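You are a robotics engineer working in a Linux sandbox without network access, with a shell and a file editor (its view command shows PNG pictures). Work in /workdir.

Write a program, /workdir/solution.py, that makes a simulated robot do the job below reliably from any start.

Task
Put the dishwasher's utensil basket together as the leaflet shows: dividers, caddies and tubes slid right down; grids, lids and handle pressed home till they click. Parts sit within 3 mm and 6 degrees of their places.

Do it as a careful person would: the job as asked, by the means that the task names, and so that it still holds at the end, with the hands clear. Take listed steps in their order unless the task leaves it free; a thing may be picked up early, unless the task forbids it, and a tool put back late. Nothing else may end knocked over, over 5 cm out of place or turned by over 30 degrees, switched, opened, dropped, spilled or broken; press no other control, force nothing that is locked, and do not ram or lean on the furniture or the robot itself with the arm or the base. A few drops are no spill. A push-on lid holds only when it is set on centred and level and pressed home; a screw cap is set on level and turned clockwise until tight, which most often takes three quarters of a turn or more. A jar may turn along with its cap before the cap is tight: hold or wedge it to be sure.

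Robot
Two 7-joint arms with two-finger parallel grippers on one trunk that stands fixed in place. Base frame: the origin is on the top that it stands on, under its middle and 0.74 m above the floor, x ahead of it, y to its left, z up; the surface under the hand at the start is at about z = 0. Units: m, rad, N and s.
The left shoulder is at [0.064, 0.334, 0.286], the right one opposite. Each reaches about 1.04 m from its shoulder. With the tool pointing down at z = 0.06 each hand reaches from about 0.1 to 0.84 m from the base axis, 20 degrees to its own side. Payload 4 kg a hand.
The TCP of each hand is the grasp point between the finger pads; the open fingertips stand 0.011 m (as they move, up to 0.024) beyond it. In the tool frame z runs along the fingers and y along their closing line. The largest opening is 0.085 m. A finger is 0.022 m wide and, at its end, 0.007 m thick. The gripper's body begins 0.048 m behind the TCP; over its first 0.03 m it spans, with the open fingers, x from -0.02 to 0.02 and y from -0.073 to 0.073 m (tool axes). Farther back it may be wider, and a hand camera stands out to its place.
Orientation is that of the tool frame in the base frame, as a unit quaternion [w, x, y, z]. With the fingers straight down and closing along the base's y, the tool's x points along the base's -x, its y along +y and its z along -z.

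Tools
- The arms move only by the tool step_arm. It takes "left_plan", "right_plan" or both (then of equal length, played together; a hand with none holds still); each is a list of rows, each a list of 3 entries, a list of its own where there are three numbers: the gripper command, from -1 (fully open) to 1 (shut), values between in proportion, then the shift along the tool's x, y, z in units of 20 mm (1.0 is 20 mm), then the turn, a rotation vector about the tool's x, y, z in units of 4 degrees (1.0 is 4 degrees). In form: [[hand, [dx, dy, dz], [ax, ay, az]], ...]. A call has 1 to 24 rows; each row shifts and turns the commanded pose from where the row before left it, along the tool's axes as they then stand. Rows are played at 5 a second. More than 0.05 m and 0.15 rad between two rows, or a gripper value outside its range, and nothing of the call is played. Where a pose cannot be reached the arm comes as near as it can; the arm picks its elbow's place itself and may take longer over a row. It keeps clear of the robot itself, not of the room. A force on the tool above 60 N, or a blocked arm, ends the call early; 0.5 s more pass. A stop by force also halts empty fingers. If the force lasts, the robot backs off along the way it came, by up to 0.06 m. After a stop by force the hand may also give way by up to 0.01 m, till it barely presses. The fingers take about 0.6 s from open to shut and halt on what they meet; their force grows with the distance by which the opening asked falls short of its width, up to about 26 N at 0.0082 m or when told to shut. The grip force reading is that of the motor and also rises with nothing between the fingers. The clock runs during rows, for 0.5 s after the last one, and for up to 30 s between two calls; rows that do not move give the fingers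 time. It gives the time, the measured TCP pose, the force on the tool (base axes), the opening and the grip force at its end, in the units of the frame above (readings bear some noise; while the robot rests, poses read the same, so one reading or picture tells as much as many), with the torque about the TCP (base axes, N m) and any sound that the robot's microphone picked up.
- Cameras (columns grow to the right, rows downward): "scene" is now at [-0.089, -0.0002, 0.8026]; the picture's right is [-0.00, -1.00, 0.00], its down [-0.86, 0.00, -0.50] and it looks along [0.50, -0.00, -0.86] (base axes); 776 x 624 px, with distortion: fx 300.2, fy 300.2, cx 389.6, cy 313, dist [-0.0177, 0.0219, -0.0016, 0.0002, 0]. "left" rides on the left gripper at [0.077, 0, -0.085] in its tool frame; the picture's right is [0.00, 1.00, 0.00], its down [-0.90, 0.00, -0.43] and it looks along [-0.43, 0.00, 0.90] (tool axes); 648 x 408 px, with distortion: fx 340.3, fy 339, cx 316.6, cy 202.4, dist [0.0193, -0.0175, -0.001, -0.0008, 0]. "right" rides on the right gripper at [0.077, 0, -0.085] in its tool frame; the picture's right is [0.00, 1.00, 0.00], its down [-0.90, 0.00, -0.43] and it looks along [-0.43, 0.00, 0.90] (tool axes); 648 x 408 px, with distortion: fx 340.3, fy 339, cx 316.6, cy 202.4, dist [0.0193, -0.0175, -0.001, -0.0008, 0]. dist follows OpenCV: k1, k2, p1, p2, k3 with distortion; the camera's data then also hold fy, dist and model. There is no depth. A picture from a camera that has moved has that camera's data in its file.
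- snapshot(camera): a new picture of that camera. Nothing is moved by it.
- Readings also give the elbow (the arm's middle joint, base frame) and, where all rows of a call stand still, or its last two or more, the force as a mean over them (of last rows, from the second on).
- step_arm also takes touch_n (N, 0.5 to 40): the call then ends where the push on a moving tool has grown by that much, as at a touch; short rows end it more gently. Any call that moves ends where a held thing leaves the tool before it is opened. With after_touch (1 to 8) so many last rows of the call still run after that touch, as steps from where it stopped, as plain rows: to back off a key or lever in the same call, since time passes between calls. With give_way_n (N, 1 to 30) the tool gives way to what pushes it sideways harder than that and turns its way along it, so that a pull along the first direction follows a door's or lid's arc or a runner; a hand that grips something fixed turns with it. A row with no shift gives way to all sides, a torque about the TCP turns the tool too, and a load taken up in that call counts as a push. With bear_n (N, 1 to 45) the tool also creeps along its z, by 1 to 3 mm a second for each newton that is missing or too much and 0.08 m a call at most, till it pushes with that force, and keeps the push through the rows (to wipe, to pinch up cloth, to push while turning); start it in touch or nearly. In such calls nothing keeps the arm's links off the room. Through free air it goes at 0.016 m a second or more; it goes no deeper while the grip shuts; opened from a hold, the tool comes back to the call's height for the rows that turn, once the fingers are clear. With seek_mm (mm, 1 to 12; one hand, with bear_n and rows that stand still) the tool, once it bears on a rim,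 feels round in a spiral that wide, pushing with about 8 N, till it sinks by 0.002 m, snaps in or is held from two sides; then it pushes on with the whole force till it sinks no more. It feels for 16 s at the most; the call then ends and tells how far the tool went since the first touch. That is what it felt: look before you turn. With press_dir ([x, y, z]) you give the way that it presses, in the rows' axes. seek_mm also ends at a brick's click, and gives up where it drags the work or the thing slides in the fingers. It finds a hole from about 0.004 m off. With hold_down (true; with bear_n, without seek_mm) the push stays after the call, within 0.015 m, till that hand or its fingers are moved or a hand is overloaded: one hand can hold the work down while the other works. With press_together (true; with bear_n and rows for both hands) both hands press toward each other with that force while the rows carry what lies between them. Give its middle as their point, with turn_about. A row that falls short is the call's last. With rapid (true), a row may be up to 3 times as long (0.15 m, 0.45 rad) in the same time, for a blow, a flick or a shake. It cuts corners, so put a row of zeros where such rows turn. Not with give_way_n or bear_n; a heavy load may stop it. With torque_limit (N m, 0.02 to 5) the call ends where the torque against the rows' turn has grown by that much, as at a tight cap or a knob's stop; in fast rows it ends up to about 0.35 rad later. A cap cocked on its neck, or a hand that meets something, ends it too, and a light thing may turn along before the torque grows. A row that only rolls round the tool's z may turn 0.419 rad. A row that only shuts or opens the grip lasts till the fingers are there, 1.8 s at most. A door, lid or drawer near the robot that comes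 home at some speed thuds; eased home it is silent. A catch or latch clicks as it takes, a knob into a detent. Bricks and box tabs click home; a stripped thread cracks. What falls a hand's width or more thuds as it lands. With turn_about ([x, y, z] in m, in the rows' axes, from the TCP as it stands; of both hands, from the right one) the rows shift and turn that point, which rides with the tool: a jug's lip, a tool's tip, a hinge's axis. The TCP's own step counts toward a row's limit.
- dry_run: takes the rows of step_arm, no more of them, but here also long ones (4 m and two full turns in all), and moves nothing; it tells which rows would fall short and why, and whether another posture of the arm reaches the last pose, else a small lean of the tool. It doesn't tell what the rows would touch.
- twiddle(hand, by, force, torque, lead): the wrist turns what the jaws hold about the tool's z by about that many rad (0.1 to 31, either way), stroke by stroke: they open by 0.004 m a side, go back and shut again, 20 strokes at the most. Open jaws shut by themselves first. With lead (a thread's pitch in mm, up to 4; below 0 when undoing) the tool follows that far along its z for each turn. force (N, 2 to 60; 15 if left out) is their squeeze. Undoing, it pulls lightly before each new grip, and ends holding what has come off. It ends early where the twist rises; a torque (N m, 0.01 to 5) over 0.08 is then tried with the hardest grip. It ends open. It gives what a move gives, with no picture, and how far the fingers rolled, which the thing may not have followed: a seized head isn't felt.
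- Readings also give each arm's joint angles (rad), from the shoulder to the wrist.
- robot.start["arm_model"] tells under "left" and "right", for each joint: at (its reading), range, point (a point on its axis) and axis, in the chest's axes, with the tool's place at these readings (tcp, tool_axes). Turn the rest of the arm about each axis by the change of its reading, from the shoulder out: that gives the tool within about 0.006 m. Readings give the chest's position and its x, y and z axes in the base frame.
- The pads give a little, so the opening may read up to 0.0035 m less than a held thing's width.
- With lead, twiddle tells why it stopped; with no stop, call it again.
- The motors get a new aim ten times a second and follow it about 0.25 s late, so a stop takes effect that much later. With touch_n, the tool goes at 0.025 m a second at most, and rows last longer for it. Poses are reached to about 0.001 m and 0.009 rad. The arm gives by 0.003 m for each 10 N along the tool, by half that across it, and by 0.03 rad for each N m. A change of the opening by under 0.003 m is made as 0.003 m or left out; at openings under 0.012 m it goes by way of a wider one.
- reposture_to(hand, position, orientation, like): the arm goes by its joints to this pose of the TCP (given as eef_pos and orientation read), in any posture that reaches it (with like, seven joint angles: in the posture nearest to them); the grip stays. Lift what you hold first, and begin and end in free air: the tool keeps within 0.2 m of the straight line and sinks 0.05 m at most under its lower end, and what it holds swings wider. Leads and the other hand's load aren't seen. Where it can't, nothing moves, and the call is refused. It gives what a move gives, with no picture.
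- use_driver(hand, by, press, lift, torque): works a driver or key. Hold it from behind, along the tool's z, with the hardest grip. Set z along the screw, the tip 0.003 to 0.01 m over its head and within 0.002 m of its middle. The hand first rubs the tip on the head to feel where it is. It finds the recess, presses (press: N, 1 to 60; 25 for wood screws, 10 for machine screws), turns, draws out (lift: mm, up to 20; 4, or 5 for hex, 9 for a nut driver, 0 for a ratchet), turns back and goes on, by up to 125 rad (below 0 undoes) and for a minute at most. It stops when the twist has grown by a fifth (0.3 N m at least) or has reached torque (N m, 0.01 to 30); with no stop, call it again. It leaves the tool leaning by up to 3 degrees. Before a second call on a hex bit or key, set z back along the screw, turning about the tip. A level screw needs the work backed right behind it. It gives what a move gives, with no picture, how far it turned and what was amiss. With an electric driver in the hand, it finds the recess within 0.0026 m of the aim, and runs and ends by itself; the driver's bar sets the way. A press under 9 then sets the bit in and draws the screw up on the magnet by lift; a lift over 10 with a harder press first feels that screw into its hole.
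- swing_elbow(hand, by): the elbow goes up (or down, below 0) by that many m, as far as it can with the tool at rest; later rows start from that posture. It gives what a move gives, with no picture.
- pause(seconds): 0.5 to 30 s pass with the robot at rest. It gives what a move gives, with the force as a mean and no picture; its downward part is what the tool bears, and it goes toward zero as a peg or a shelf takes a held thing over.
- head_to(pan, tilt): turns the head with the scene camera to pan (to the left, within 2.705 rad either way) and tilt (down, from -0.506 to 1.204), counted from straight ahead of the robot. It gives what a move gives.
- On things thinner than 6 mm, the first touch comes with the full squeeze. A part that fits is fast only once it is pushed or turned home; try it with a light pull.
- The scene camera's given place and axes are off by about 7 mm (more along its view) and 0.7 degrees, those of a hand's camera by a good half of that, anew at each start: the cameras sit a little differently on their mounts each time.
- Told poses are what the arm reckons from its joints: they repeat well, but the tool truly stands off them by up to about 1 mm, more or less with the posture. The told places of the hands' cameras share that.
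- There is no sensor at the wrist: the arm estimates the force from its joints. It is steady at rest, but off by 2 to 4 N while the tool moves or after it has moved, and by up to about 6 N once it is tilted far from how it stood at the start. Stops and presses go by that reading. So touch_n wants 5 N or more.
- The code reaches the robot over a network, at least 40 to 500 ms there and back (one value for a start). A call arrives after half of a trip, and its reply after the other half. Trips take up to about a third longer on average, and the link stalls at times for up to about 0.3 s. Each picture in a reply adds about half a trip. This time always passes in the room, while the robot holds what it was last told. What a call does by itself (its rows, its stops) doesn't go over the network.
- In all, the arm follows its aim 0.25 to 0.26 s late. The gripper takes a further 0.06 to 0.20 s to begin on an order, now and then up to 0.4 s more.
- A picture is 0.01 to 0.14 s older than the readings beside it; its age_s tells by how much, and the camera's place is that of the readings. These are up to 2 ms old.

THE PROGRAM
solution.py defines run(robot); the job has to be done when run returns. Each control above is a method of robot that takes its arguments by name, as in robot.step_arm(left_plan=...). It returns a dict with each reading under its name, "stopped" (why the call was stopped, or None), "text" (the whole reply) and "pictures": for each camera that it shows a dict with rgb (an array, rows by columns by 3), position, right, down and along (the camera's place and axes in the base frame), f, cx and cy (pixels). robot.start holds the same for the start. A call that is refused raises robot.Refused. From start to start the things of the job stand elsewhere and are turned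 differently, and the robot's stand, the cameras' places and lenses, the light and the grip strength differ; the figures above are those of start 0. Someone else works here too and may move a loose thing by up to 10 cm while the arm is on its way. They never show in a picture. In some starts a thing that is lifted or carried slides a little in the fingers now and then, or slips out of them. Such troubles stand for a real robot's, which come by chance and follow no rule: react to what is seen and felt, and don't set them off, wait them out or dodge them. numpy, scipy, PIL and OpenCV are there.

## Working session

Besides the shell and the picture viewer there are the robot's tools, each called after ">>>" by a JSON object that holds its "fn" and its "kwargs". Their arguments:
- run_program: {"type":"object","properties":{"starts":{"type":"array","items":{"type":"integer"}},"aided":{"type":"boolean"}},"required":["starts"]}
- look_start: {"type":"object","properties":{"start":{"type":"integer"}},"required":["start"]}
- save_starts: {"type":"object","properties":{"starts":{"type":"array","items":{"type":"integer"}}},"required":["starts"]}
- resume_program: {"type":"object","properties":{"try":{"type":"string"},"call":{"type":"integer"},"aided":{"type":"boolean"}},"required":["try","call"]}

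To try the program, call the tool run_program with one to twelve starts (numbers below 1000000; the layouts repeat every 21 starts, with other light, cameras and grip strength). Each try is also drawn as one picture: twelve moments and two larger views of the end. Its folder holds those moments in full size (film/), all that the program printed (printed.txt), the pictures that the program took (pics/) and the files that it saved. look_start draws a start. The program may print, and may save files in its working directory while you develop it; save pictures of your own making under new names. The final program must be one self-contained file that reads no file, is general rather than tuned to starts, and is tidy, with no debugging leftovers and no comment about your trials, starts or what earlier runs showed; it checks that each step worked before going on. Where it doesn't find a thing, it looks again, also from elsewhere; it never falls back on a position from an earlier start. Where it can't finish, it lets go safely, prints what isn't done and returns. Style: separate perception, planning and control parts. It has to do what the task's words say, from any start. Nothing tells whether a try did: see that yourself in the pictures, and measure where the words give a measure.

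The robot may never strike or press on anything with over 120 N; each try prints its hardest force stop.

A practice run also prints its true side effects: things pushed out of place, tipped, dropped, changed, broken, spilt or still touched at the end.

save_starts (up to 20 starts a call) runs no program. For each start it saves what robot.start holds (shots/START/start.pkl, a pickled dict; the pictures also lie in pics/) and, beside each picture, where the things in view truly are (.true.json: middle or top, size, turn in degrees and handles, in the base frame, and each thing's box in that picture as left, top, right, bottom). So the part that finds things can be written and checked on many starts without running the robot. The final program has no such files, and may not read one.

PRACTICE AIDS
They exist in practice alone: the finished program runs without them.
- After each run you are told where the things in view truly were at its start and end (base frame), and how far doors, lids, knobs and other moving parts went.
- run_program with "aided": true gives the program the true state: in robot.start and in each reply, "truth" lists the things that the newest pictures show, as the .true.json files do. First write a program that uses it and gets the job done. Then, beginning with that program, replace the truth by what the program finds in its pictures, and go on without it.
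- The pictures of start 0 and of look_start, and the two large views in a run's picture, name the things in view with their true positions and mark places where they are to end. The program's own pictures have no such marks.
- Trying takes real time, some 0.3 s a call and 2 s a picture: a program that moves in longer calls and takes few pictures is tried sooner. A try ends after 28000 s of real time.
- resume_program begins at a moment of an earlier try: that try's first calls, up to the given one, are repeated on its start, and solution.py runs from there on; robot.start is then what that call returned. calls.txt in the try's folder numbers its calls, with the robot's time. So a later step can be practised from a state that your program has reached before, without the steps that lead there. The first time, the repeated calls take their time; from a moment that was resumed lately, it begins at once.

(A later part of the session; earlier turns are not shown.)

```bash
cd /workdir/dev; cat src/j_scout.py src/k_fitter.py
```

```text
from i_arm import *  #DEV


# ======================================================================
# Control: finding out where things are
# ======================================================================

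WORK_AREA = np.array([[0.0, -0.62], [0.6, 0.8]])
SURVEY = {"left": ((0.62, -90), (0.40, -90), (0.18, -90), (0.36, 90)),
          "right": ((-0.46, 90), (-0.24, 90), (-0.02, 90), (-0.15, -90))}
PARTS = (CADDY, TUBE, SPOON_GRID, FORK_GRID, LID, DIVIDER, HANDLE)


class Scout:
    def __init__(self, world, space, pilot):
        self.world, self.space, self.pilot = world, space, pilot
        self.azimuth = 0.0

    def sweep(self, x):
        """Pictures of the whole table, by hand."""
        views = {}
        for arm in self.space.arms:
            self.pilot.make_way_for(arm)
            arm.set_fingers(WIDEST)
            poses = [shift(x, y, 0.32) @ turn(z=yaw * DEG) @ DOWN for y, yaw in SURVEY[arm.name]]
            views[arm] = [self.pilot.picture_from(arm, pose) for pose in poses
                          if self.space.reachable(arm, pose, self.space.obstacles(arm))]
        return views

    def first_look(self):
        for x in (0.34, 0.42, 0.28):
            views = self.sweep(x)
            found = find(sum(views.values(), []), BASKET, [], WORK_AREA, 1, spread=STANDING, view_spread=UNCALIBRATED)
            if found:
                break
        else:
            raise Trouble("the basket is nowhere to be seen")
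        self.world.basket, self.world.things = found[0], found
        close = [view for arm in self.space.arms[::-1] for view in self.calibrate_camera(arm, views[arm])]
        turn_basket_right(close, self.world.basket)
        note("basket", MATCH)  #LOG
        self.take_stock(sum(views.values(), close), WORK_AREA)
        self.space.unknown = []

    def calibrate_camera(self, arm, earlier):
        """Finds the error of the camera's mount from views of the basket, and gives those views."""
        self.pilot.make_way_for(arm)
        basket = self.world.basket
        front = heading(basket.pose) + np.pi / 2 * np.sign(np.sin(heading(basket.pose)))
        for farther in (0, 0.03, 0.06):
            poses = [self.space.viewpoint(arm, basket.middle, front + turned * DEG, elevation * DEG, distance + farther)
                     for turned, elevation, distance in ((0, 48, 0.33), (90, 58, 0.3), (180, 82, 0.27), (270, 58, 0.3))]
            views = self.pictures_from(arm, [pose for pose in poses if pose is not None])
            mount = calibrate(views, basket) if len(views) > 2 else None
            note("mount", arm.name, len(views), mount is not None and tw(np.eye(4), mount))  #LOG
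            if mount is not None:
                arm.mount = mount
                for view in earlier:
                    view.pose = view.told @ mount
                return views
        raise Trouble(f"the {arm.name} camera doesn't make out the basket")

    def views_of(self, point, count=4):
        """Pictures of a place from several sides, which are not the same as last time."""
        self.azimuth += 35 * DEG
        sides = [(self.azimuth + turned * DEG, elevation * DEG) for elevation in (62, 78)
                 for turned in (0, 180, 90, 270, 45, 225, 135, 315)]
        plans = {}
        for arm in [arm for arm in self.space.arms if not arm.load]:
            obstacles = self.space.obstacles(arm, parked=True)
            poses = (look_pose(arm, point, *side, 0.33) for side in sides)
            plans[arm] = list(islice((pose for pose in poses if self.space.reachable(arm, pose, obstacles)), count))
        arm = max(plans, key=lambda arm: len(plans[arm]) - abs(np.linalg.norm(point - arm.kinematics.shoulder) - 0.5))
        self.pilot.make_way_for(arm)
        arm.set_fingers(WIDEST)
        return self.pictures_from(arm, plans[arm])

    def pictures_from(self, arm, poses):
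        return [self.pilot.picture_from(arm, pose) for pose in sorted(poses, key=lambda pose: arm.kinematics.solve(pose)[6])]

    def take_stock(self, views, area):
        """Adds the things that stand in the area and are not known yet."""
        things = self.world.things
        if self.world.missing(LEAFLET):
            things += find(views, LEAFLET, things, area + ((0.3, 0), (0.2, 0)), 1, LEAFLET_LEAN, range(-40, 41, 5))
        for shape in (*PARTS[:4], TRAY, *PARTS[4:]):
            trays = self.world.loose(TRAY) if HANDLING.get(shape, COVER).plate else []
            for where in [*(area_around(tray.middle, 0.16) for tray in trays), area]:
                if self.world.missing(shape):
                    things += find(views, shape, things, where, self.world.missing(shape))
        note_world(self.world)  #LOG

    def recheck(self, views):
        """Follows the known things that these views show; forgets those that are gone or have to be found anew."""
        world = self.world
        if agreement(views, world.basket, world.things)[1] > 300:
            self.follow_basket(views)
        held = [arm.load for arm in self.space.arms]
        for body in [body for shape in (*PARTS, TRAY) for body in world.loose(shape) if body not in held]:
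            seeing = best_views(views, body, world.things, 3)
            if seeing and share_in_sight(seeing, body, world.things) > 0.6:
                seen, merit = follow(seeing, body, world.things, STILL if is_upright(body) else LYING)
                note("  recheck", body.shape.name, round(merit, 2), tw(body.pose, seen.pose))  #LOG
                if merit > (LIKELY if is_upright(body) else SURE):
                    body.pose = seen.pose
                elif body.shape is not TRAY:
                    world.things.remove(body)

    def follow_basket(self, views):
        world, basket = self.world, self.world.basket
        world.put(basket, levelled(basket.pose))
        others = [body for body in world.things if body not in world.assembly]
        body, merit = follow(views, basket, others, STANDING)
        if merit < SURE:
            poses = [basket.pose @ turn(z=yaw * DEG) for yaw in range(-45, 46, 5)]
            farther, farther_merit = locate(views, basket.shape, poses, 0.11, others, spread=STANDING)
            if farther_merit > merit + CLEARLY:
                body, merit = farther, farther_merit
        note("  follow basket", round(merit, 2), tw(basket.pose, body.pose), off_truth(body))  #LOG
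        if merit > LIKELY:
            world.put(basket, body.pose)

    def add_missing(self, views, area):
        """Looks for the parts that are not accounted for, however they may lie."""
        world = self.world
        for seat in world.next_seats():
            if world.missing(seat.shape):
                world.things += find_seated(views, seat.shape, world.host(seat).pose @ seat.pose, world.things)
        for shape in PARTS:
            if world.missing(shape):
                world.things += find_tumbled(views, shape, world.things, area, world.missing(shape))
        note_world(self.world)  #LOG

    def look_around(self, place):
        """Brings what is known about a place up to date."""
        views = self.views_of(np.array([*place[:2], 0.03]))
        self.recheck(views)
        self.add_missing(views, area_around(place, 0.2))

    def search_table(self, x):
        views = sum(self.sweep(x).values(), [])
        self.recheck(views)
        self.add_missing(views, WORK_AREA)
        self.take_stock(views, WORK_AREA)
from j_scout import *  #DEV


# ======================================================================
# Control: taking hold and letting go
# ======================================================================

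class Handler:
    def __init__(self, world, space, pilot):
        self.world, self.space, self.pilot = world, space, pilot

    def see(self, views, body):
        """Updates the pose of a thing that is about where it was; tells whether the views show it there."""
        others = [other for other in self.world.things if other is not body]
        standing = body in self.world.assembly
        if standing:
            self.world.put(body, levelled(body.pose))
        seen, merit = follow(views, body, others, STANDING if standing else STILL if is_upright(body) else LYING)
        if body.shape in (CADDY, TUBE) and not standing and merit > 0.7 * LIKELY:
            turned, turned_merit = check_turn(views, seen, others)
            if turned_merit > merit and gap_between(seen.pose, turned.pose)[1] > 4 * DEG:
                seen, merit = turned, turned_merit
        STATE['host'] = merit  #LOG
        if not standing or merit < LIKELY:  #LOG
            note("see", body.shape.name, round(merit, 2), tw(body.pose, seen.pose), off_truth(seen))  #LOG
        if merit < LIKELY + 0.1 * (not standing):
            return False
        self.world.put(body, seen.pose)
        return True

    def see_from_aside(self, arm, body):
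        """A picture of the body from another side than the hand's camera is on."""
        obstacles, side = self.space.obstacles(arm), heading(arm.aim)
        poses = (look_pose(arm, body.middle, side + turned * DEG, 55 * DEG, 0.3) for turned in (60, -60, 120, -120, 180))
        return [self.pilot.picture_from(arm, pose)
                for pose in islice((pose for pose in poses if self.space.reachable(arm, pose, obstacles)), 1)]

    def close_in(self, arm, body, grip):
        """Brings the open hand before the body, as a last look shows it."""
        start, views = body.pose, []
        for _ in range(3):
            before = body.pose
            views.append(self.pilot.picture_from(arm, body.pose @ grip.backed()))
            if not self.see(views, body):
                views += self.see_from_aside(arm, body) if len(views) == 1 else []
                if not self.see(views, body):
                    raise Trouble(f"the {body.shape.name} isn't where it was", body.middle)
            distance, angle = gap_between(start @ grip.pose, body.pose @ grip.pose)
            if distance > 12 * MM or angle > 12 * DEG:
                raise Trouble(f"the {body.shape.name} isn't as it was")
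            distance, angle = gap_between(before @ grip.pose, body.pose @ grip.pose)
            if distance < 2.5 * MM and angle < 3 * DEG:
                break
        self.pilot.travel(arm, body.pose @ grip.backed())

    @staticmethod
    def straddle(arm, goal, grip):
        """Gets the fingers over a thing that is barely narrower than they open: one goes first and nudges it."""
        tip = shift(0, grip.opening / 2, fingertip(grip.opening))
        rolled = tip @ turn(x=6 * DEG) @ inverse(tip)
        outside = goal @ shift(y=4 * MM) @ rolled
        arm.feel(outside @ shift(z=-25 * MM), outside @ shift(z=-6 * MM))
        arm.feel(outside @ shift(z=4 * MM), stride=1 * MM)
        nudged = frame(-7 * MM * goal[:3, 1]) @ arm.aim
        arm.feel(nudged, nudged @ inverse(rolled), stride=2 * MM, touch=12.0)

    def take_hold(self, arm, body, grip):
        arm.set_fingers(grip.opening)
        self.close_in(arm, body, grip)
        start, goal = arm.aim, body.pose @ grip.pose
        if grip.opening - grip.width < 5 * MM:
            self.straddle(arm, goal, grip)
        else:
            arm.feel(goal)
        if gap_between(arm.pose, goal)[0] < 6 * MM:
            arm.set_fingers(grip.width - 12 * MM)
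            note("gripped", arm.opening, tw(goal, arm.pose))  #LOG
            if arm.has_between_pads(grip.width):
                arm.load, arm.grip = body, grip
                return
        note("missed", arm.opening, tw(goal, arm.pose))  #LOG
        arm.set_fingers(grip.opening)
        arm.move(start, stride=12 * MM)
        raise Trouble(f"the fingers didn't close on the {body.shape.name}", body.middle)

    def pick(self, pick):
        self.pilot.make_way_for(pick.arm)
        self.take_hold(pick.arm, pick.part, pick.grip)
        pick.arm.rise(20 * MM, stride=7 * MM)

    def see_held(self, arm, views):
        """Updates how the load lies in the hand; tells whether the views show it."""
        body, tool = arm.load, views[0].tool
        merit = see_in_hand(views, body, arm.held, self.world.things)
        STATE['held'] = merit  #LOG
        if merit > LIKELY:
            arm.grip = arm.grip.slid_to(inverse(between_pads(body, inverse(tool) @ body.pose, arm.held)))
        body.pose = tool @ arm.held
        return merit > LIKELY

    @staticmethod
    def let_go(arm, share=1.0):
        """Opens the fingers a little and draws them off."""
        body, grip, arm.load = arm.load, arm.grip, None
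        arm.set_fingers(grip.width + 10 * MM)
        arm.move(frame(share * body.pose[:3, :3] @ grip.retreat) @ arm.aim, stride=12 * MM)

    def set_down(self, arm, goal):
        """Lowers the load to the table."""
        self.pilot.make_way_for(arm)
        self.see_held(arm, [self.pilot.picture_from(arm, shift(z=30 * MM) @ goal @ arm.grip.pose)])
        arm.feel(*(shift(z=height) @ goal @ arm.grip.pose for height in (20 * MM, -8 * MM)), stride=2 * MM)
        arm.rise(1 * MM)
        self.let_go(arm)

    def hand_over(self, arm, placing):
        taker, part = self.space.other(arm), arm.load
        self.pilot.make_way_for(arm)
        self.pilot.travel(arm, placing.goal @ arm.grip.pose)
        taker.set_fingers(placing.taking.opening)
        self.see_held(arm, [self.pilot.picture(arm),
                            self.pilot.picture_from(taker, part.pose @ placing.taking.backed(2))])
        taker.feel(part.pose @ placing.taking.backed())
        self.take_hold(taker, part, placing.taking)
        self.let_go(arm, share=2)

    def slide_basket(self, pick, goal):
        arm, basket = pick.arm, self.world.basket
        self.pilot.make_way_for(arm)
        self.take_hold(arm, basket, pick.grip)
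        arm.feel(goal @ pick.grip.pose, touch=12.0)
        self.let_go(arm)
        self.see([self.pilot.picture(arm)], basket)
        note("slid", round(STATE['host'], 2), tw(goal, basket.pose))  #LOG

    def tip_out(self, pick, poses):
        """Pours out what lies loose in the basket, and stands the basket where it was."""
        arm, basket, home = pick.arm, self.world.basket, self.world.basket.pose
        self.pick(pick)
        tools = [pose @ pick.grip.pose for pose in poses]
        self.pilot.travel(arm, tools[0])
        for tool in tools[1:]:
            self.swing_with(arm, tool)
        rise = (tools[-1] - tools[-2])[2, 3]
        for tool in tools[-5::-3]:
            self.swing_with(arm, shift(z=rise) @ tool)
        self.set_down(arm, home)

    @staticmethod
    def swing_with(arm, goal):
        joints = arm.kinematics.solve(goal, arm.joints)
        if joints is None or arm.swing(joints, goal):
            arm.feel(goal, touch=20.0)


# ======================================================================
# Control: putting a part into its seat
# ======================================================================

# Shifts of the aim, in the part's x and y, for one try after another.
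TRIES = np.array([(0, 0), (0, 0), (1, 0), (-1, 0), (0, 1), (0, -1), (2, 0), (-2, 0)]) * MM


class Fitter:
    def __init__(self, world, space, pilot, handler):
        self.world, self.space, self.pilot, self.handler = world, space, pilot, handler

    def agree_on_basket(self, views):
        """Brings the views in line with one another by the basket, which they all show."""
        world, told = self.world, [view.pose for view in views]
        others = [body for body in world.things if body is not world.basket]
        for _ in range(2):
            seen = Body(world.basket.shape, levelled(world.basket.pose))
            merit = register(views, seen, others)
            STATE['host'] = merit  #LOG
            if merit > LIKELY + 0.1:
                return world.put(world.basket, seen.pose)
            note("basket?", round(merit, 2), tw(world.basket.pose, seen.pose))  #LOG
            for view, pose in zip(views, told):
                view.pose = pose
            self.handler.see(views, world.basket)
        raise Trouble("the basket isn't where it was", world.basket.middle)

    def see_host(self, views, seat):
        self.agree_on_basket(views)
        if seat.on:
            seat.on.part.pose = self.world.basket.pose @ seat.on.pose
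            fit_alone(views, seat.on.part, self.world.things, HANGING, REGISTERED)

    def look_at_work(self, cameras, seat):
        """Sees the held part and its seat's host in the same pictures; gives the part's pose."""
        world, arm, part, host = self.world, cameras[0], cameras[0].load, self.world.host(seat)
        views = [self.pilot.picture(each) for each in cameras]
        held, before = arm.held, host.pose  #LOG
        self.see_host(views, seat)
        views[0].tool = tool = views[0].pose @ inverse(arm.camera @ arm.mount)
        if not (self.handler.see_held(arm, views) and arm.grip.seating):
            arm.grip = replace(arm.grip, seating=False)
            arm.feel(shift(z=60 * MM) @ arm.aim, touch=15.0)
            raise Trouble(f"the {part.shape.name} isn't held as it was")
        seen = Body(host.shape, host.pose)
        fit(views, {part: Play(tool, in_hand_spread(part)), seen: Play(seen.pose, HANGING if seat.on else STANDING)},
            [body for body in world.things if body is not host], work_spreads(views))
        world.put(host, seen.pose)
        note("work", np.round([STATE['held'], STATE['host']], 2), "held", tw(held, inverse(tool) @ part.pose), "host", tw(before, host.pose))  #LOG
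        return part.pose

    def line_up(self, cameras, seat, wanted, key):
        """Brings the held part to the wanted pose, which is given in the frame of the seat's host."""
        arm, host = cameras[0], self.world.host(seat)
        for leeway in np.arange(0.6, 1.1, 0.1) * MM:
            pose = self.look_at_work(cameras, seat)
            miss = twist_between(pose @ key, host.pose @ wanted @ key)
            note("  miss", tw(wanted @ key, inverse(host.pose) @ pose @ key))  #LOG
            turned = np.abs(miss[3:]).max() > (0.6 if HANDLING[arm.load.shape].plate else 1.2) * DEG
            if not turned and np.abs(miss[:2]).max() < leeway and abs(miss[2]) < 1.2 * MM:
                break
            arm.feel(host.pose @ wanted @ inverse(pose) @ arm.aim if turned else frame(miss[:3].round(3)) @ arm.aim)

    def post_watcher(self, arm, ready, seated):
        """Brings the other hand's camera to see the held part at its seat; gives the hands that look."""
        watcher, shape = self.space.other(arm), arm.load.shape
        points = [HANDLING[shape].key + 8 * MM * corners_of(np.array([[-1] * 3, [1] * 3])), corners_of(shape.bounds)]
        watcher.set_fingers(WIDEST)
        poses = self.space.watch_poses(watcher, apply(ready, np.concatenate(points)), seated @ arm.grip.pose)
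        for pose in islice(poses, 3):
            with suppress(Trouble):
                self.pilot.travel(watcher, pose)
                note("  watcher", np.round(pose[:3, 3], 2))  #LOG
                return [arm, watcher]
        note("  watcher", False)  #LOG
        self.pilot.park(watcher)
        return [arm]

    def put_in(self, arm, seat, goal):
        """Lines the held part up with its seat and slides it down; gives the hands that look on."""
        host, handling = self.world.host(seat), HANDLING[seat.shape]
        mouth, camera_side = handling.mouth, arm.grip.pose[1, 0] > 0
        key = (HALF_TURN if handling.plate and not camera_side else np.eye(4)) @ frame(handling.key)

        def place(height, along=0.0, tilt=0.0, out=0.0):
            return shift(z=height) @ goal @ key @ shift(out, along) @ turn(x=-tilt) @ inverse(key)

        corner_first = (-1.3 * MM, 4 * DEG) if handling.plate else (0.0, 0.0)
        ready, aside = place(mouth + 5 * MM, *corner_first), 4 * MM * handling.railed
        high = place(CARRY_HEIGHT - (host.pose @ goal)[2, 3], *corner_first, out=aside)
        entry = [place(mouth - 5 * MM)]
        if handling.plate:
            entry = [place(mouth - 1.5 * MM, *corner_first), place(mouth - 4 * MM, 0.7 * MM, 4 * DEG),
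                     place(mouth - 8 * MM, 1.2 * MM, 4 * DEG), place(mouth - 9 * MM, 0.8 * MM)]
        self.pilot.make_way_for(arm)
        self.pilot.travel(arm, host.pose @ high @ arm.grip.pose)
        cameras = self.post_watcher(arm, host.pose @ ready, host.pose @ goal)
        way_down = [high, place(mouth + 5 * MM, *corner_first, out=aside)]
        for change in TRIES:
            self.look_at_work(cameras, seat)
            arm.feel(*(host.pose @ pose @ arm.grip.pose for pose in way_down))
            way_down = way_down[-1:]
            self.line_up(cameras, seat, ready, key)
            lined_up, base, arm.clicked = arm.aim, shift(*change) @ inverse(host.pose @ ready) @ arm.aim, False
            stopped = arm.feel(*(host.pose @ pose @ base for pose in (ready, *entry)), stride=1 * MM)
            note("  entry", stopped and stopped[:30], tw(goal, inverse(host.pose) @ arm.pose @ arm.held))  #LOG
            if not stopped and self.slide_down(arm, host.pose @ goal @ key, key):
                return cameras
            arm.move(shift(z=(lined_up - arm.aim)[2, 3] + 4 * MM) @ arm.aim, stride=5 * MM)
        raise Trouble(f"the {seat.shape.name} doesn't go in", host.middle)

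    @staticmethod
    def slide_down(arm, key_goal, key):
        """Lowers the part till it stands on something; tells whether it has gone in."""
        def height():
            return (arm.load.pose @ key - key_goal)[2, 3]

        for _ in range(3):
            if height() < 12 * MM or not arm.feel(shift(z=8 * MM - height()) @ arm.aim, stride=4 * MM):
                arm.feel(shift(z=-10 * MM - height()) @ arm.aim, stride=1 * MM)
            note("  down", round(height() / MM, 1), arm.read("ft_force"))  #LOG
            if height() < 3.5 * MM:
                return True
            if height() > HANDLING[arm.load.shape].mouth - 15 * MM:
                return False
        return height() < 20 * MM

    def confirm(self, views, seat, part):
        """Notes the seat as filled if the views show the part right down in it."""
        world, host = self.world, self.world.host(seat)
        self.see_host(views, seat)
        home = min((host.pose @ seat.pose @ way for way in HANDLING[part.shape].turns),
                   key=lambda pose: gap_between(pose, part.pose)[1])
        merit = see_in_seat(views, part, home, world.things)
        note("  seat", round(merit, 2), np.round(self.world.offset(seat, part) / ((MM,) * 3 + (DEG,) * 3), 1), off_truth(part))  #LOG
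        if merit < LIKELY or not world.is_home(seat, part):
            raise Trouble(f"the {part.shape.name} isn't home", part.middle)
        world.fill(seat, part)

    def mount(self, arm, placing):
        part, clicks = arm.load, HANDLING[arm.load.shape].clicks
        cameras = self.put_in(arm, placing.seat, placing.goal)
        if clicks:
            arm.press(32.0)
            note("  pressed", arm.clicked)  #LOG
        self.handler.let_go(arm, share=1.15)
        if clicks and not arm.clicked:
            raise Trouble(f"the {part.shape.name} didn't click", part.middle)
        self.confirm([self.pilot.picture(each) for each in cameras], placing.seat, part)

    def press_home(self, pick):
        """Presses on the top of a part that sits loosely in its seat, with the fingers shut."""
        arm, part, shape = pick.arm, pick.part, pick.part.shape
        self.pilot.make_way_for(arm)
        arm.set_fingers(0)
        self.pilot.travel(arm, part.pose @ pick.grip.backed())
        start, top = arm.aim, (-23.5 * MM * (shape is CADDY) - 10.5 * MM * (shape is TUBE), 0, shape.bounds[1, 2])
        touching = frame(apply(part.pose, top), start[:3, :3]) @ shift(z=-fingertip(0))
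        arm.clicked = False
        arm.feel(shift(z=15 * MM) @ touching, shift(z=-15 * MM) @ touching, stride=2 * MM)
        arm.press(32.0 if HANDLING[shape].clicks else 15.0)
        note("  pressed on", arm.clicked)  #LOG
        arm.move(start, stride=12 * MM)
```

```bash
cd /workdir/dev; cat src/a_geometry.py src/b_shapes.py
```

```text
from contextlib import contextmanager, suppress
from copy import copy
from dataclasses import dataclass, replace
from functools import cached_property, lru_cache
from itertools import islice, product

import cv2
import numpy as np
from scipy.spatial import ConvexHull
from scipy.spatial.transform import Rotation

MM = 0.001
DEG = np.pi / 180
UP = np.array([0.0, 0.0, 1.0])


# ======================================================================
# Geometry
# ======================================================================

def rotation(vector):
    return cv2.Rodrigues(np.asarray(vector, float))[0]


def rotation_vector(matrix):
    return Rotation.from_matrix(matrix[:3, :3]).as_rotvec()


def frame(position=(0, 0, 0), axes=None):
    pose = np.eye(4)
    pose[:3, 3] = position
    if axes is not None:
        pose[:3, :3] = axes
    return pose


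def shift(x=0.0, y=0.0, z=0.0):
    return frame((x, y, z))


def turn(x=0.0, y=0.0, z=0.0):
    return frame(axes=rotation((x, y, z)))


def inverse(pose):
    return np.linalg.inv(pose)


def apply(pose, points):
    return np.asarray(points) @ pose[:3, :3].T + pose[:3, 3]


def nudge(pose, twist):
    """The pose shifted and turned about its own origin, along the outer axes."""
    return frame(pose[:3, 3] + twist[:3], rotation(twist[3:]) @ pose[:3, :3])


def twist_between(start, end):
    return np.r_[end[:3, 3] - start[:3, 3], rotation_vector(end[:3, :3] @ start[:3, :3].T)]


def gap_between(start, end):
    twist = twist_between(start, end)
    return np.linalg.norm(twist[:3]), np.linalg.norm(twist[3:])


def heading(pose):
    return np.arctan2(pose[1, 0], pose[0, 0])


def levelled(pose, height=0.0):
    return shift(*pose[:2, 3], height) @ turn(z=heading(pose))


def wrap(angle):
    return (angle + np.pi) % (2 * np.pi) - np.pi


def unit(vectors):
    vectors = np.asarray(vectors, float)
    return vectors / np.maximum(np.linalg.norm(vectors, axis=-1, keepdims=True), 1e-12)


def squared_up(matrix):
    left, _, right = np.linalg.svd(matrix)
    return left @ right


def ray_spans(origin, rays, boxes):
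    """Where each ray enters and leaves each box, in multiples of the ray."""
    rays = np.where(np.abs(rays) < 1e-9, 1e-9, rays).astype(np.float32)
    corners = (boxes - origin).astype(np.float32)
    enter, leave = None, None
    for axis in range(3):
        low = corners[None, :, 0, axis] / rays[:, axis, None]
        high = corners[None, :, 1, axis] / rays[:, axis, None]
        near, far = np.minimum(low, high), np.maximum(low, high)
        enter = near if enter is None else np.maximum(enter, near)
        leave = far if leave is None else np.minimum(leave, far)
    return enter, leave


def box_distance(points, boxes):
    """Signed distance of each point from the nearest of the boxes."""
    middle, half = boxes.mean(1), (boxes[:, 1] - boxes[:, 0]) / 2
    excess = np.abs(points[:, None] - middle) - half
    outside = np.linalg.norm(np.maximum(excess, 0), axis=2)
    return (outside + np.minimum(excess.max(2), 0)).min(1)


def separation(pose, boxes, other_pose, other_boxes):
    """Least gap between two sets of boxes; below zero where they overlap."""
    own, other = pose[:3, :3], other_pose[:3, :3]
    axes = np.vstack([own.T, other.T, np.cross(own.T[:, None], other.T[None]).reshape(9, 3)])
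    axes = unit(axes[np.linalg.norm(axes, axis=1) > 1e-3])
    middles = [apply(p, b.mean(1)) @ axes.T for p, b in ((pose, boxes), (other_pose, other_boxes))]
    radii = [(b[:, 1] - b[:, 0]) / 2 @ np.abs(axes @ r).T for r, b in ((own, boxes), (other, other_boxes))]
    return (np.abs(middles[0][:, None] - middles[1]) - radii[0][:, None] - radii[1]).max(2).min()


def blend(start, end, share):
    return nudge(start, share * twist_between(start, end))
from a_geometry import *  #DEV


# ======================================================================
# Shapes of the things (mm; each stands on z = 0 of its own frame)
# ======================================================================

def block(x, y, z):
    """A box from three (low, high) spans; a single number spans both ways."""
    spans = [sorted(span) if np.ndim(span) else (-span, span) for span in (x, y, z)]
    return np.array(spans, float).T * MM


def holes(count, pitch, width, middle=0.0):
    centres = middle + (np.arange(count) - (count - 1) / 2) * pitch
    return [((centre - width / 2) * MM, (centre + width / 2) * MM) for centre in centres]


def perforated(plate, **holes_by_axis):
    """The bars that are left of a plate with rows and columns of holes."""
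    bars = []
    for name, openings in holes_by_axis.items():
        axis = "xyz".index(name)
        stops = [plate[0, axis], *np.ravel(openings), plate[1, axis]]
        for low, high in zip(stops[::2], stops[1::2]):
            bars.append(plate.copy())
            bars[-1][:, axis] = low, high
    return bars


def box_edges(boxes, spacing):
    """Points on the convex edges of a union of boxes: places, directions, face normals."""
    boxes = np.round(boxes, 6)
    cuts = [np.unique(boxes[:, :, axis]) for axis in range(3)]
    filled = np.zeros([len(cut) + 1 for cut in cuts], bool)
    for box in boxes:
        filled[tuple(slice(*np.searchsorted(cuts[a], box[:, a]) + 1) for a in range(3))] = True
    points, directions, normals = [], [], []
    axes = np.eye(3)
    for along, first, second in ((0, 1, 2), (1, 2, 0), (2, 0, 1)):
        cells = filled.transpose(first, second, along)
        around = {(1, 1): cells[:-1, :-1], (1, -1): cells[:-1, 1:],
                  (-1, 1): cells[1:, :-1], (-1, -1): cells[1:, 1:]}
        alone = sum(cell.astype(int) for cell in around.values()) == 1
        for (out_first, out_second), cell in around.items():
            change = np.diff((cell & alone).astype(int), axis=2)
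            for (i, j, start), (_, _, end) in zip(np.argwhere(change > 0), np.argwhere(change < 0)):
                low, high = cuts[along][start], cuts[along][end]
                if high - low < 2.5 * MM:
                    continue
                count = max(1, int((high - low) / spacing))
                for place in low + (np.arange(count) + 0.5) * (high - low) / count:
                    points.append(axes[along] * place + axes[first] * cuts[first][i]
                                  + axes[second] * cuts[second][j])
                    directions.append(axes[along])
                    normals.append((axes[first] * out_first, axes[second] * out_second))
    return np.array(points), np.array(directions), np.array(normals)


def box_faces(boxes, spacing):
    """Points on the outer faces of a union of boxes, with their normals."""
    points, normals = [], []
    for box in boxes:
        counts = np.maximum(1, np.round((box[1] - box[0]) / spacing)).astype(int)
        ticks = [box[0, a] + (np.arange(n) + 0.5) * (box[1, a] - box[0, a]) / n
                 for a, n in enumerate(counts)]
        for axis in range(3):
            for side in (0, 1):
                grid = np.meshgrid(*(box[side, a] if a == axis else ticks[a] for a in range(3)))
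                points.append(np.stack(grid, -1).reshape(-1, 3))
                normals.append(np.tile(np.eye(3)[axis] * (2 * side - 1), (len(points[-1]), 1)))
    points, normals = np.concatenate(points), np.concatenate(normals)
    outer = box_distance(points + 0.2 * MM * normals, boxes) > 0
    return points[outer], normals[outer]


class Shape:
    """A rigid thing: `hull` has its plates without their holes, `bars` with them."""

    def __init__(self, name, colour, plain, plates=(), spacing=4 * MM):
        self.name, self.colours, self.perforated = name, (colour,), bool(plates)
        self.pieces = []        # shapes that have been joined to it, with their poses
        self.hull = np.array([*plain, *(plate for plate, _ in plates)])
        self.bars = np.array([*plain, *(bar for plate, pattern in plates
                                        for bar in perforated(plate, **pattern))])
        self.points, self.directions, self.normals = box_edges(self.bars, spacing)
        outward = 0.3 * MM * self.normals
        self.outer = np.column_stack([box_distance(self.points + outward[:, k] - outward[:, 1 - k], self.hull) > 0
                                      for k in (0, 1)])
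        self.smooth = np.zeros(len(self.points), bool)
        self.face_points, self.face_normals = box_faces(self.bars, 1.5 * spacing)
        self.measure()

    def measure(self):
        self.bounds = np.array([self.hull[:, 0].min(0), self.hull[:, 1].max(0)])
        self.middle = self.bounds.mean(0)
        self.radius = np.linalg.norm(self.bounds[1] - self.middle)
        self.main = self.outer.all(1)       # edges of the hull, as against those of the holes
        self.outline = self.points[self.main]

    def joined(self, other, pose):
        """This shape with another one fixed to it, at a pose that is turned by right angles only."""
        whole, axes = copy(self), pose[:3, :3].T
        whole.colours, whole.pieces = tuple(dict.fromkeys(self.colours + other.colours)), [*self.pieces, (other, pose)]
        whole.add(hull=np.sort(apply(pose, other.hull), axis=1), bars=np.sort(apply(pose, other.bars), axis=1),
                  points=apply(pose, other.points), directions=other.directions @ axes,
                  normals=other.normals @ axes, outer=other.outer, smooth=other.smooth,
                  face_points=apply(pose, other.face_points), face_normals=other.face_normals @ axes)
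        whole.measure()
        return whole

    def add(self, **values):
        for name, added in values.items():
            setattr(self, name, np.concatenate([getattr(self, name), added]))

    def add_rod(self, pose, radius, length, flats=(0, 0), bore=None, facets=48):
        """Adds a rod along the pose's z axis: round, or with flats between round corners, or a pipe."""
        step = 2 * np.pi / facets
        ring = lambda angle: np.array([np.cos(angle), np.sin(angle), 0.0])
        edges, faces = [], []
        for k in range(facets):
            out, along = ring((k + 0.5) * step), ring((k + 0.5) * step + np.pi / 2)
            foot, sides = out * radius + np.sign(out) * (*flats, 0), (ring(k * step), ring((k + 1) * step))
            edges += [(foot + UP * z, UP, sides, True) for z in np.arange(4 * MM, length, 4 * MM)]
            if bore and k % 2 == 0:
                edges += [(foot + UP * length, along, (out, UP), False), (foot, along, (out, -UP), False),
                          (out * bore + UP * length, along, (-out, UP), False)]
            if k % 4 == 0:
                faces += [(foot + UP * z, out) for z in np.arange(4 * MM, length, 6 * MM)]
        points, directions, normals, smooth = map(np.array, zip(*edges))
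        face_points, face_normals = map(np.array, zip(*faces))
        core = [block(*(0.985 * radius * ring(angle)[:2] + flats) / MM, (0, length / MM))
                for angle in np.radians([15, 30, 45, 60, 75])]
        core, axes = np.sort(apply(pose, core), axis=1), pose[:3, :3].T
        self.add(hull=core, bars=core, points=apply(pose, points), directions=directions @ axes,
                 normals=normals @ axes, outer=np.ones((len(edges), 2), bool), smooth=smooth,
                 face_points=apply(pose, face_points), face_normals=face_normals @ axes)
        self.measure()
        return self


def basket_shape():
    rows, columns = holes(6, 14.86, 12.2, 52), holes(22, 8.95, 5.6)
    plates = [(block(102, 45, (0, 4)), dict(x=columns, y=holes(9, 9.23, 5.6)))]
    plain = []
    for side in (-1, 1):
        plates.append((block(102, (42 * side, 45 * side), (0, 100)), dict(x=columns, z=rows)))
        plates.append((block((99 * side, 102 * side), 45, (0, 100)), dict(y=holes(9, 8.57, 5.6), z=rows)))
        for slot in (-52, 0, 52):
            plain.append(block((slot - 5.4, slot + 5.4), (42 * side, 45 * side), (0, 100)))
            plain += [block((slot + 1.8 * k, slot + 5.4 * k), (38 * side, 42 * side), (0, 100)) for k in (-1, 1)]
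        front = 52 * side
        plain.append(block((99 * side, 102 * side), 13.8, (0, 60)))
        plain.append(block((front - 13.8, front + 13.8), (-45, -42), (0, 60)))
        for k in (-1, 1):
            plain.append(block((102 * side, 109.3 * side), (11 * k, 13.8 * k), (0, 60)))
            plain.append(block((106.5 * side, 109.3 * side), (4.3 * k, 13.8 * k), (0, 60)))
            plain.append(block((front + 11 * k, front + 13.8 * k), (-52.3, -45), (0, 60)))
            plain.append(block((front + 4.3 * k, front + 13.8 * k), (-52.3, -49.5), (0, 60)))
    return Shape("basket", "grey", plain, plates, spacing=6 * MM)


def divider_shape():
    plate = block(1.5, 41.5, (0, 96)), dict(y=holes(8, 8.67, 5.4), z=holes(6, 12.85, 9.9, 51))
    return Shape("divider", "white", [], [plate])


def handle_shape():
    plate = block(1.5, 41.5, (0, 112.3)), dict(y=holes(8, 8.77, 5.9), z=holes(7, 13.4, 10.8, 59))
    posts = [block(1.5, (28.3 * side, 38 * side), (112.3, 144)) for side in (-1, 1)]
    bar = shift(0, -38 * MM, 149 * MM) @ turn(x=-np.pi / 2)
    return Shape("handle", "dark", posts, [plate]).add_rod(bar, 4 * MM, 76 * MM, flats=(1 * MM, 3 * MM))


def caddy_shape():
    rows, columns = holes(4, 14.77, 12, 37), holes(5, 8.57, 5.4)
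    plates = [(block(25, 28, (0, 4)), dict(x=columns, y=holes(5, 9.76, 6.3)))]
    for side in (-1, 1):
        plates.append((block(25, (25 * side, 28 * side), (0, 70)), dict(x=columns, z=rows)))
        plates.append((block((22 * side, 25 * side), 28, (0, 70)), dict(y=columns, z=rows)))
    rail = [block((-29.2, -25), 4, (6, 59.5)), block((-32.3, -29.2), 10, (6, 59.5))]
    return Shape("caddy", "teal", rail, plates)


def tube_shape():
    rail = [block((-16.2, -11), 4, (6, 59.5)), block((-19.3, -16.2), 10, (6, 59.5))]
    return Shape("tube", "orange", rail).add_rod(np.eye(4), 12 * MM, 80 * MM, bore=9 * MM)


def cover_shape(name, colour, half_x, half_y, pattern):
    """A grid or lid: a plate with a fin on top and two skirts below."""
    skirts = [block(half_x - 3.7, ((half_y - 6.5) * side, (half_y - 3.5) * side), (0, 8)) for side in (-1, 1)]
    plate = block(half_x, half_y, (8, 11)), pattern
    return Shape(name, colour, [*skirts, block(16.5, 3, (11, 25.8))], [plate], spacing=3 * MM)


def tray_shape():
    rims = [block((117 * side, 120 * side), 150, (3, 12)) for side in (-1, 1)]
    rims += [block(110, (157 * side, 160 * side), (3, 12)) for side in (-1, 1)]
    return Shape("tray", "brown", [block(117, 157, (0, 4)), *rims], spacing=10 * MM)


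TRAY = tray_shape()
LEAFLET = Shape("leaflet", "grey", [block((0, 1), 210, (0, 297))], spacing=10 * MM)
LEAFLET_LEAN = turn(y=30 * DEG)
BASKET = basket_shape()
DIVIDER = divider_shape()
HANDLE = handle_shape()
CADDY = caddy_shape()
TUBE = tube_shape()
SPOON_GRID = cover_shape("spoon grid", "yellow", 23.5, 45, dict(x=holes(2, 17.9, 14.8), y=holes(4, 20, 17.3)))
FORK_GRID = cover_shape("fork grid", "blue", 23.5, 45, dict(x=holes(4, 9, 5.65), y=holes(1, 0, 75.8)))
LID = cover_shape("caddy lid", "dark", 25, 28, dict(x=holes(6, 6.5, 3.15), y=holes(6, 7.5, 4.45)))


def fingertip(opening):
    """How far the fingertips stand beyond the TCP."""
    return np.sqrt(57.5 ** 2 - (opening / 2 / MM - 5.7) ** 2) * MM - 33 * MM


def finger_boxes(opening):
    """Pads, finger backs, knuckles and links in the tool frame."""
    gap, tip = opening / 2 / MM, fingertip(opening) / MM
    boxes = []
    for side in (-1, 1):
        span = lambda inner, outer: (side * inner, side * outer)
        boxes += [block(11.3, span(gap, gap + 7.5), (tip - 38, tip)),
                  block(8, span(gap, gap + 13.5), (tip - 44, tip - 4)),
                  block(14, span(gap + 3, gap + 19), (tip - 54, tip - 39)),
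                  block(14, span(gap + 3, gap + 27), (tip - 56, tip - 46)),
                  block(20, span(max(gap - 8, 3), min(gap + 38, 73)), (tip - 72, tip - 52))]
    return np.array(boxes)


def hand_boxes(opening):
    """The fingers, the gripper's body, its camera and the wrist in the tool frame."""
    gap = opening / 2 / MM
    body = [block(19, 62 + 0.2 * gap, (-94, -66)), block(19, 54 + 0.45 * gap, (-66, -46)), block(37, 39, (-245, -97)),
            block((-54, -28), 17, (-119, -80)), block((35, 97), 15, (-126, -80)),
            block((35, 80), 48, (-167, -136)), block(48, 48, (-355, -240))]
    return np.concatenate([finger_boxes(opening), body])
```

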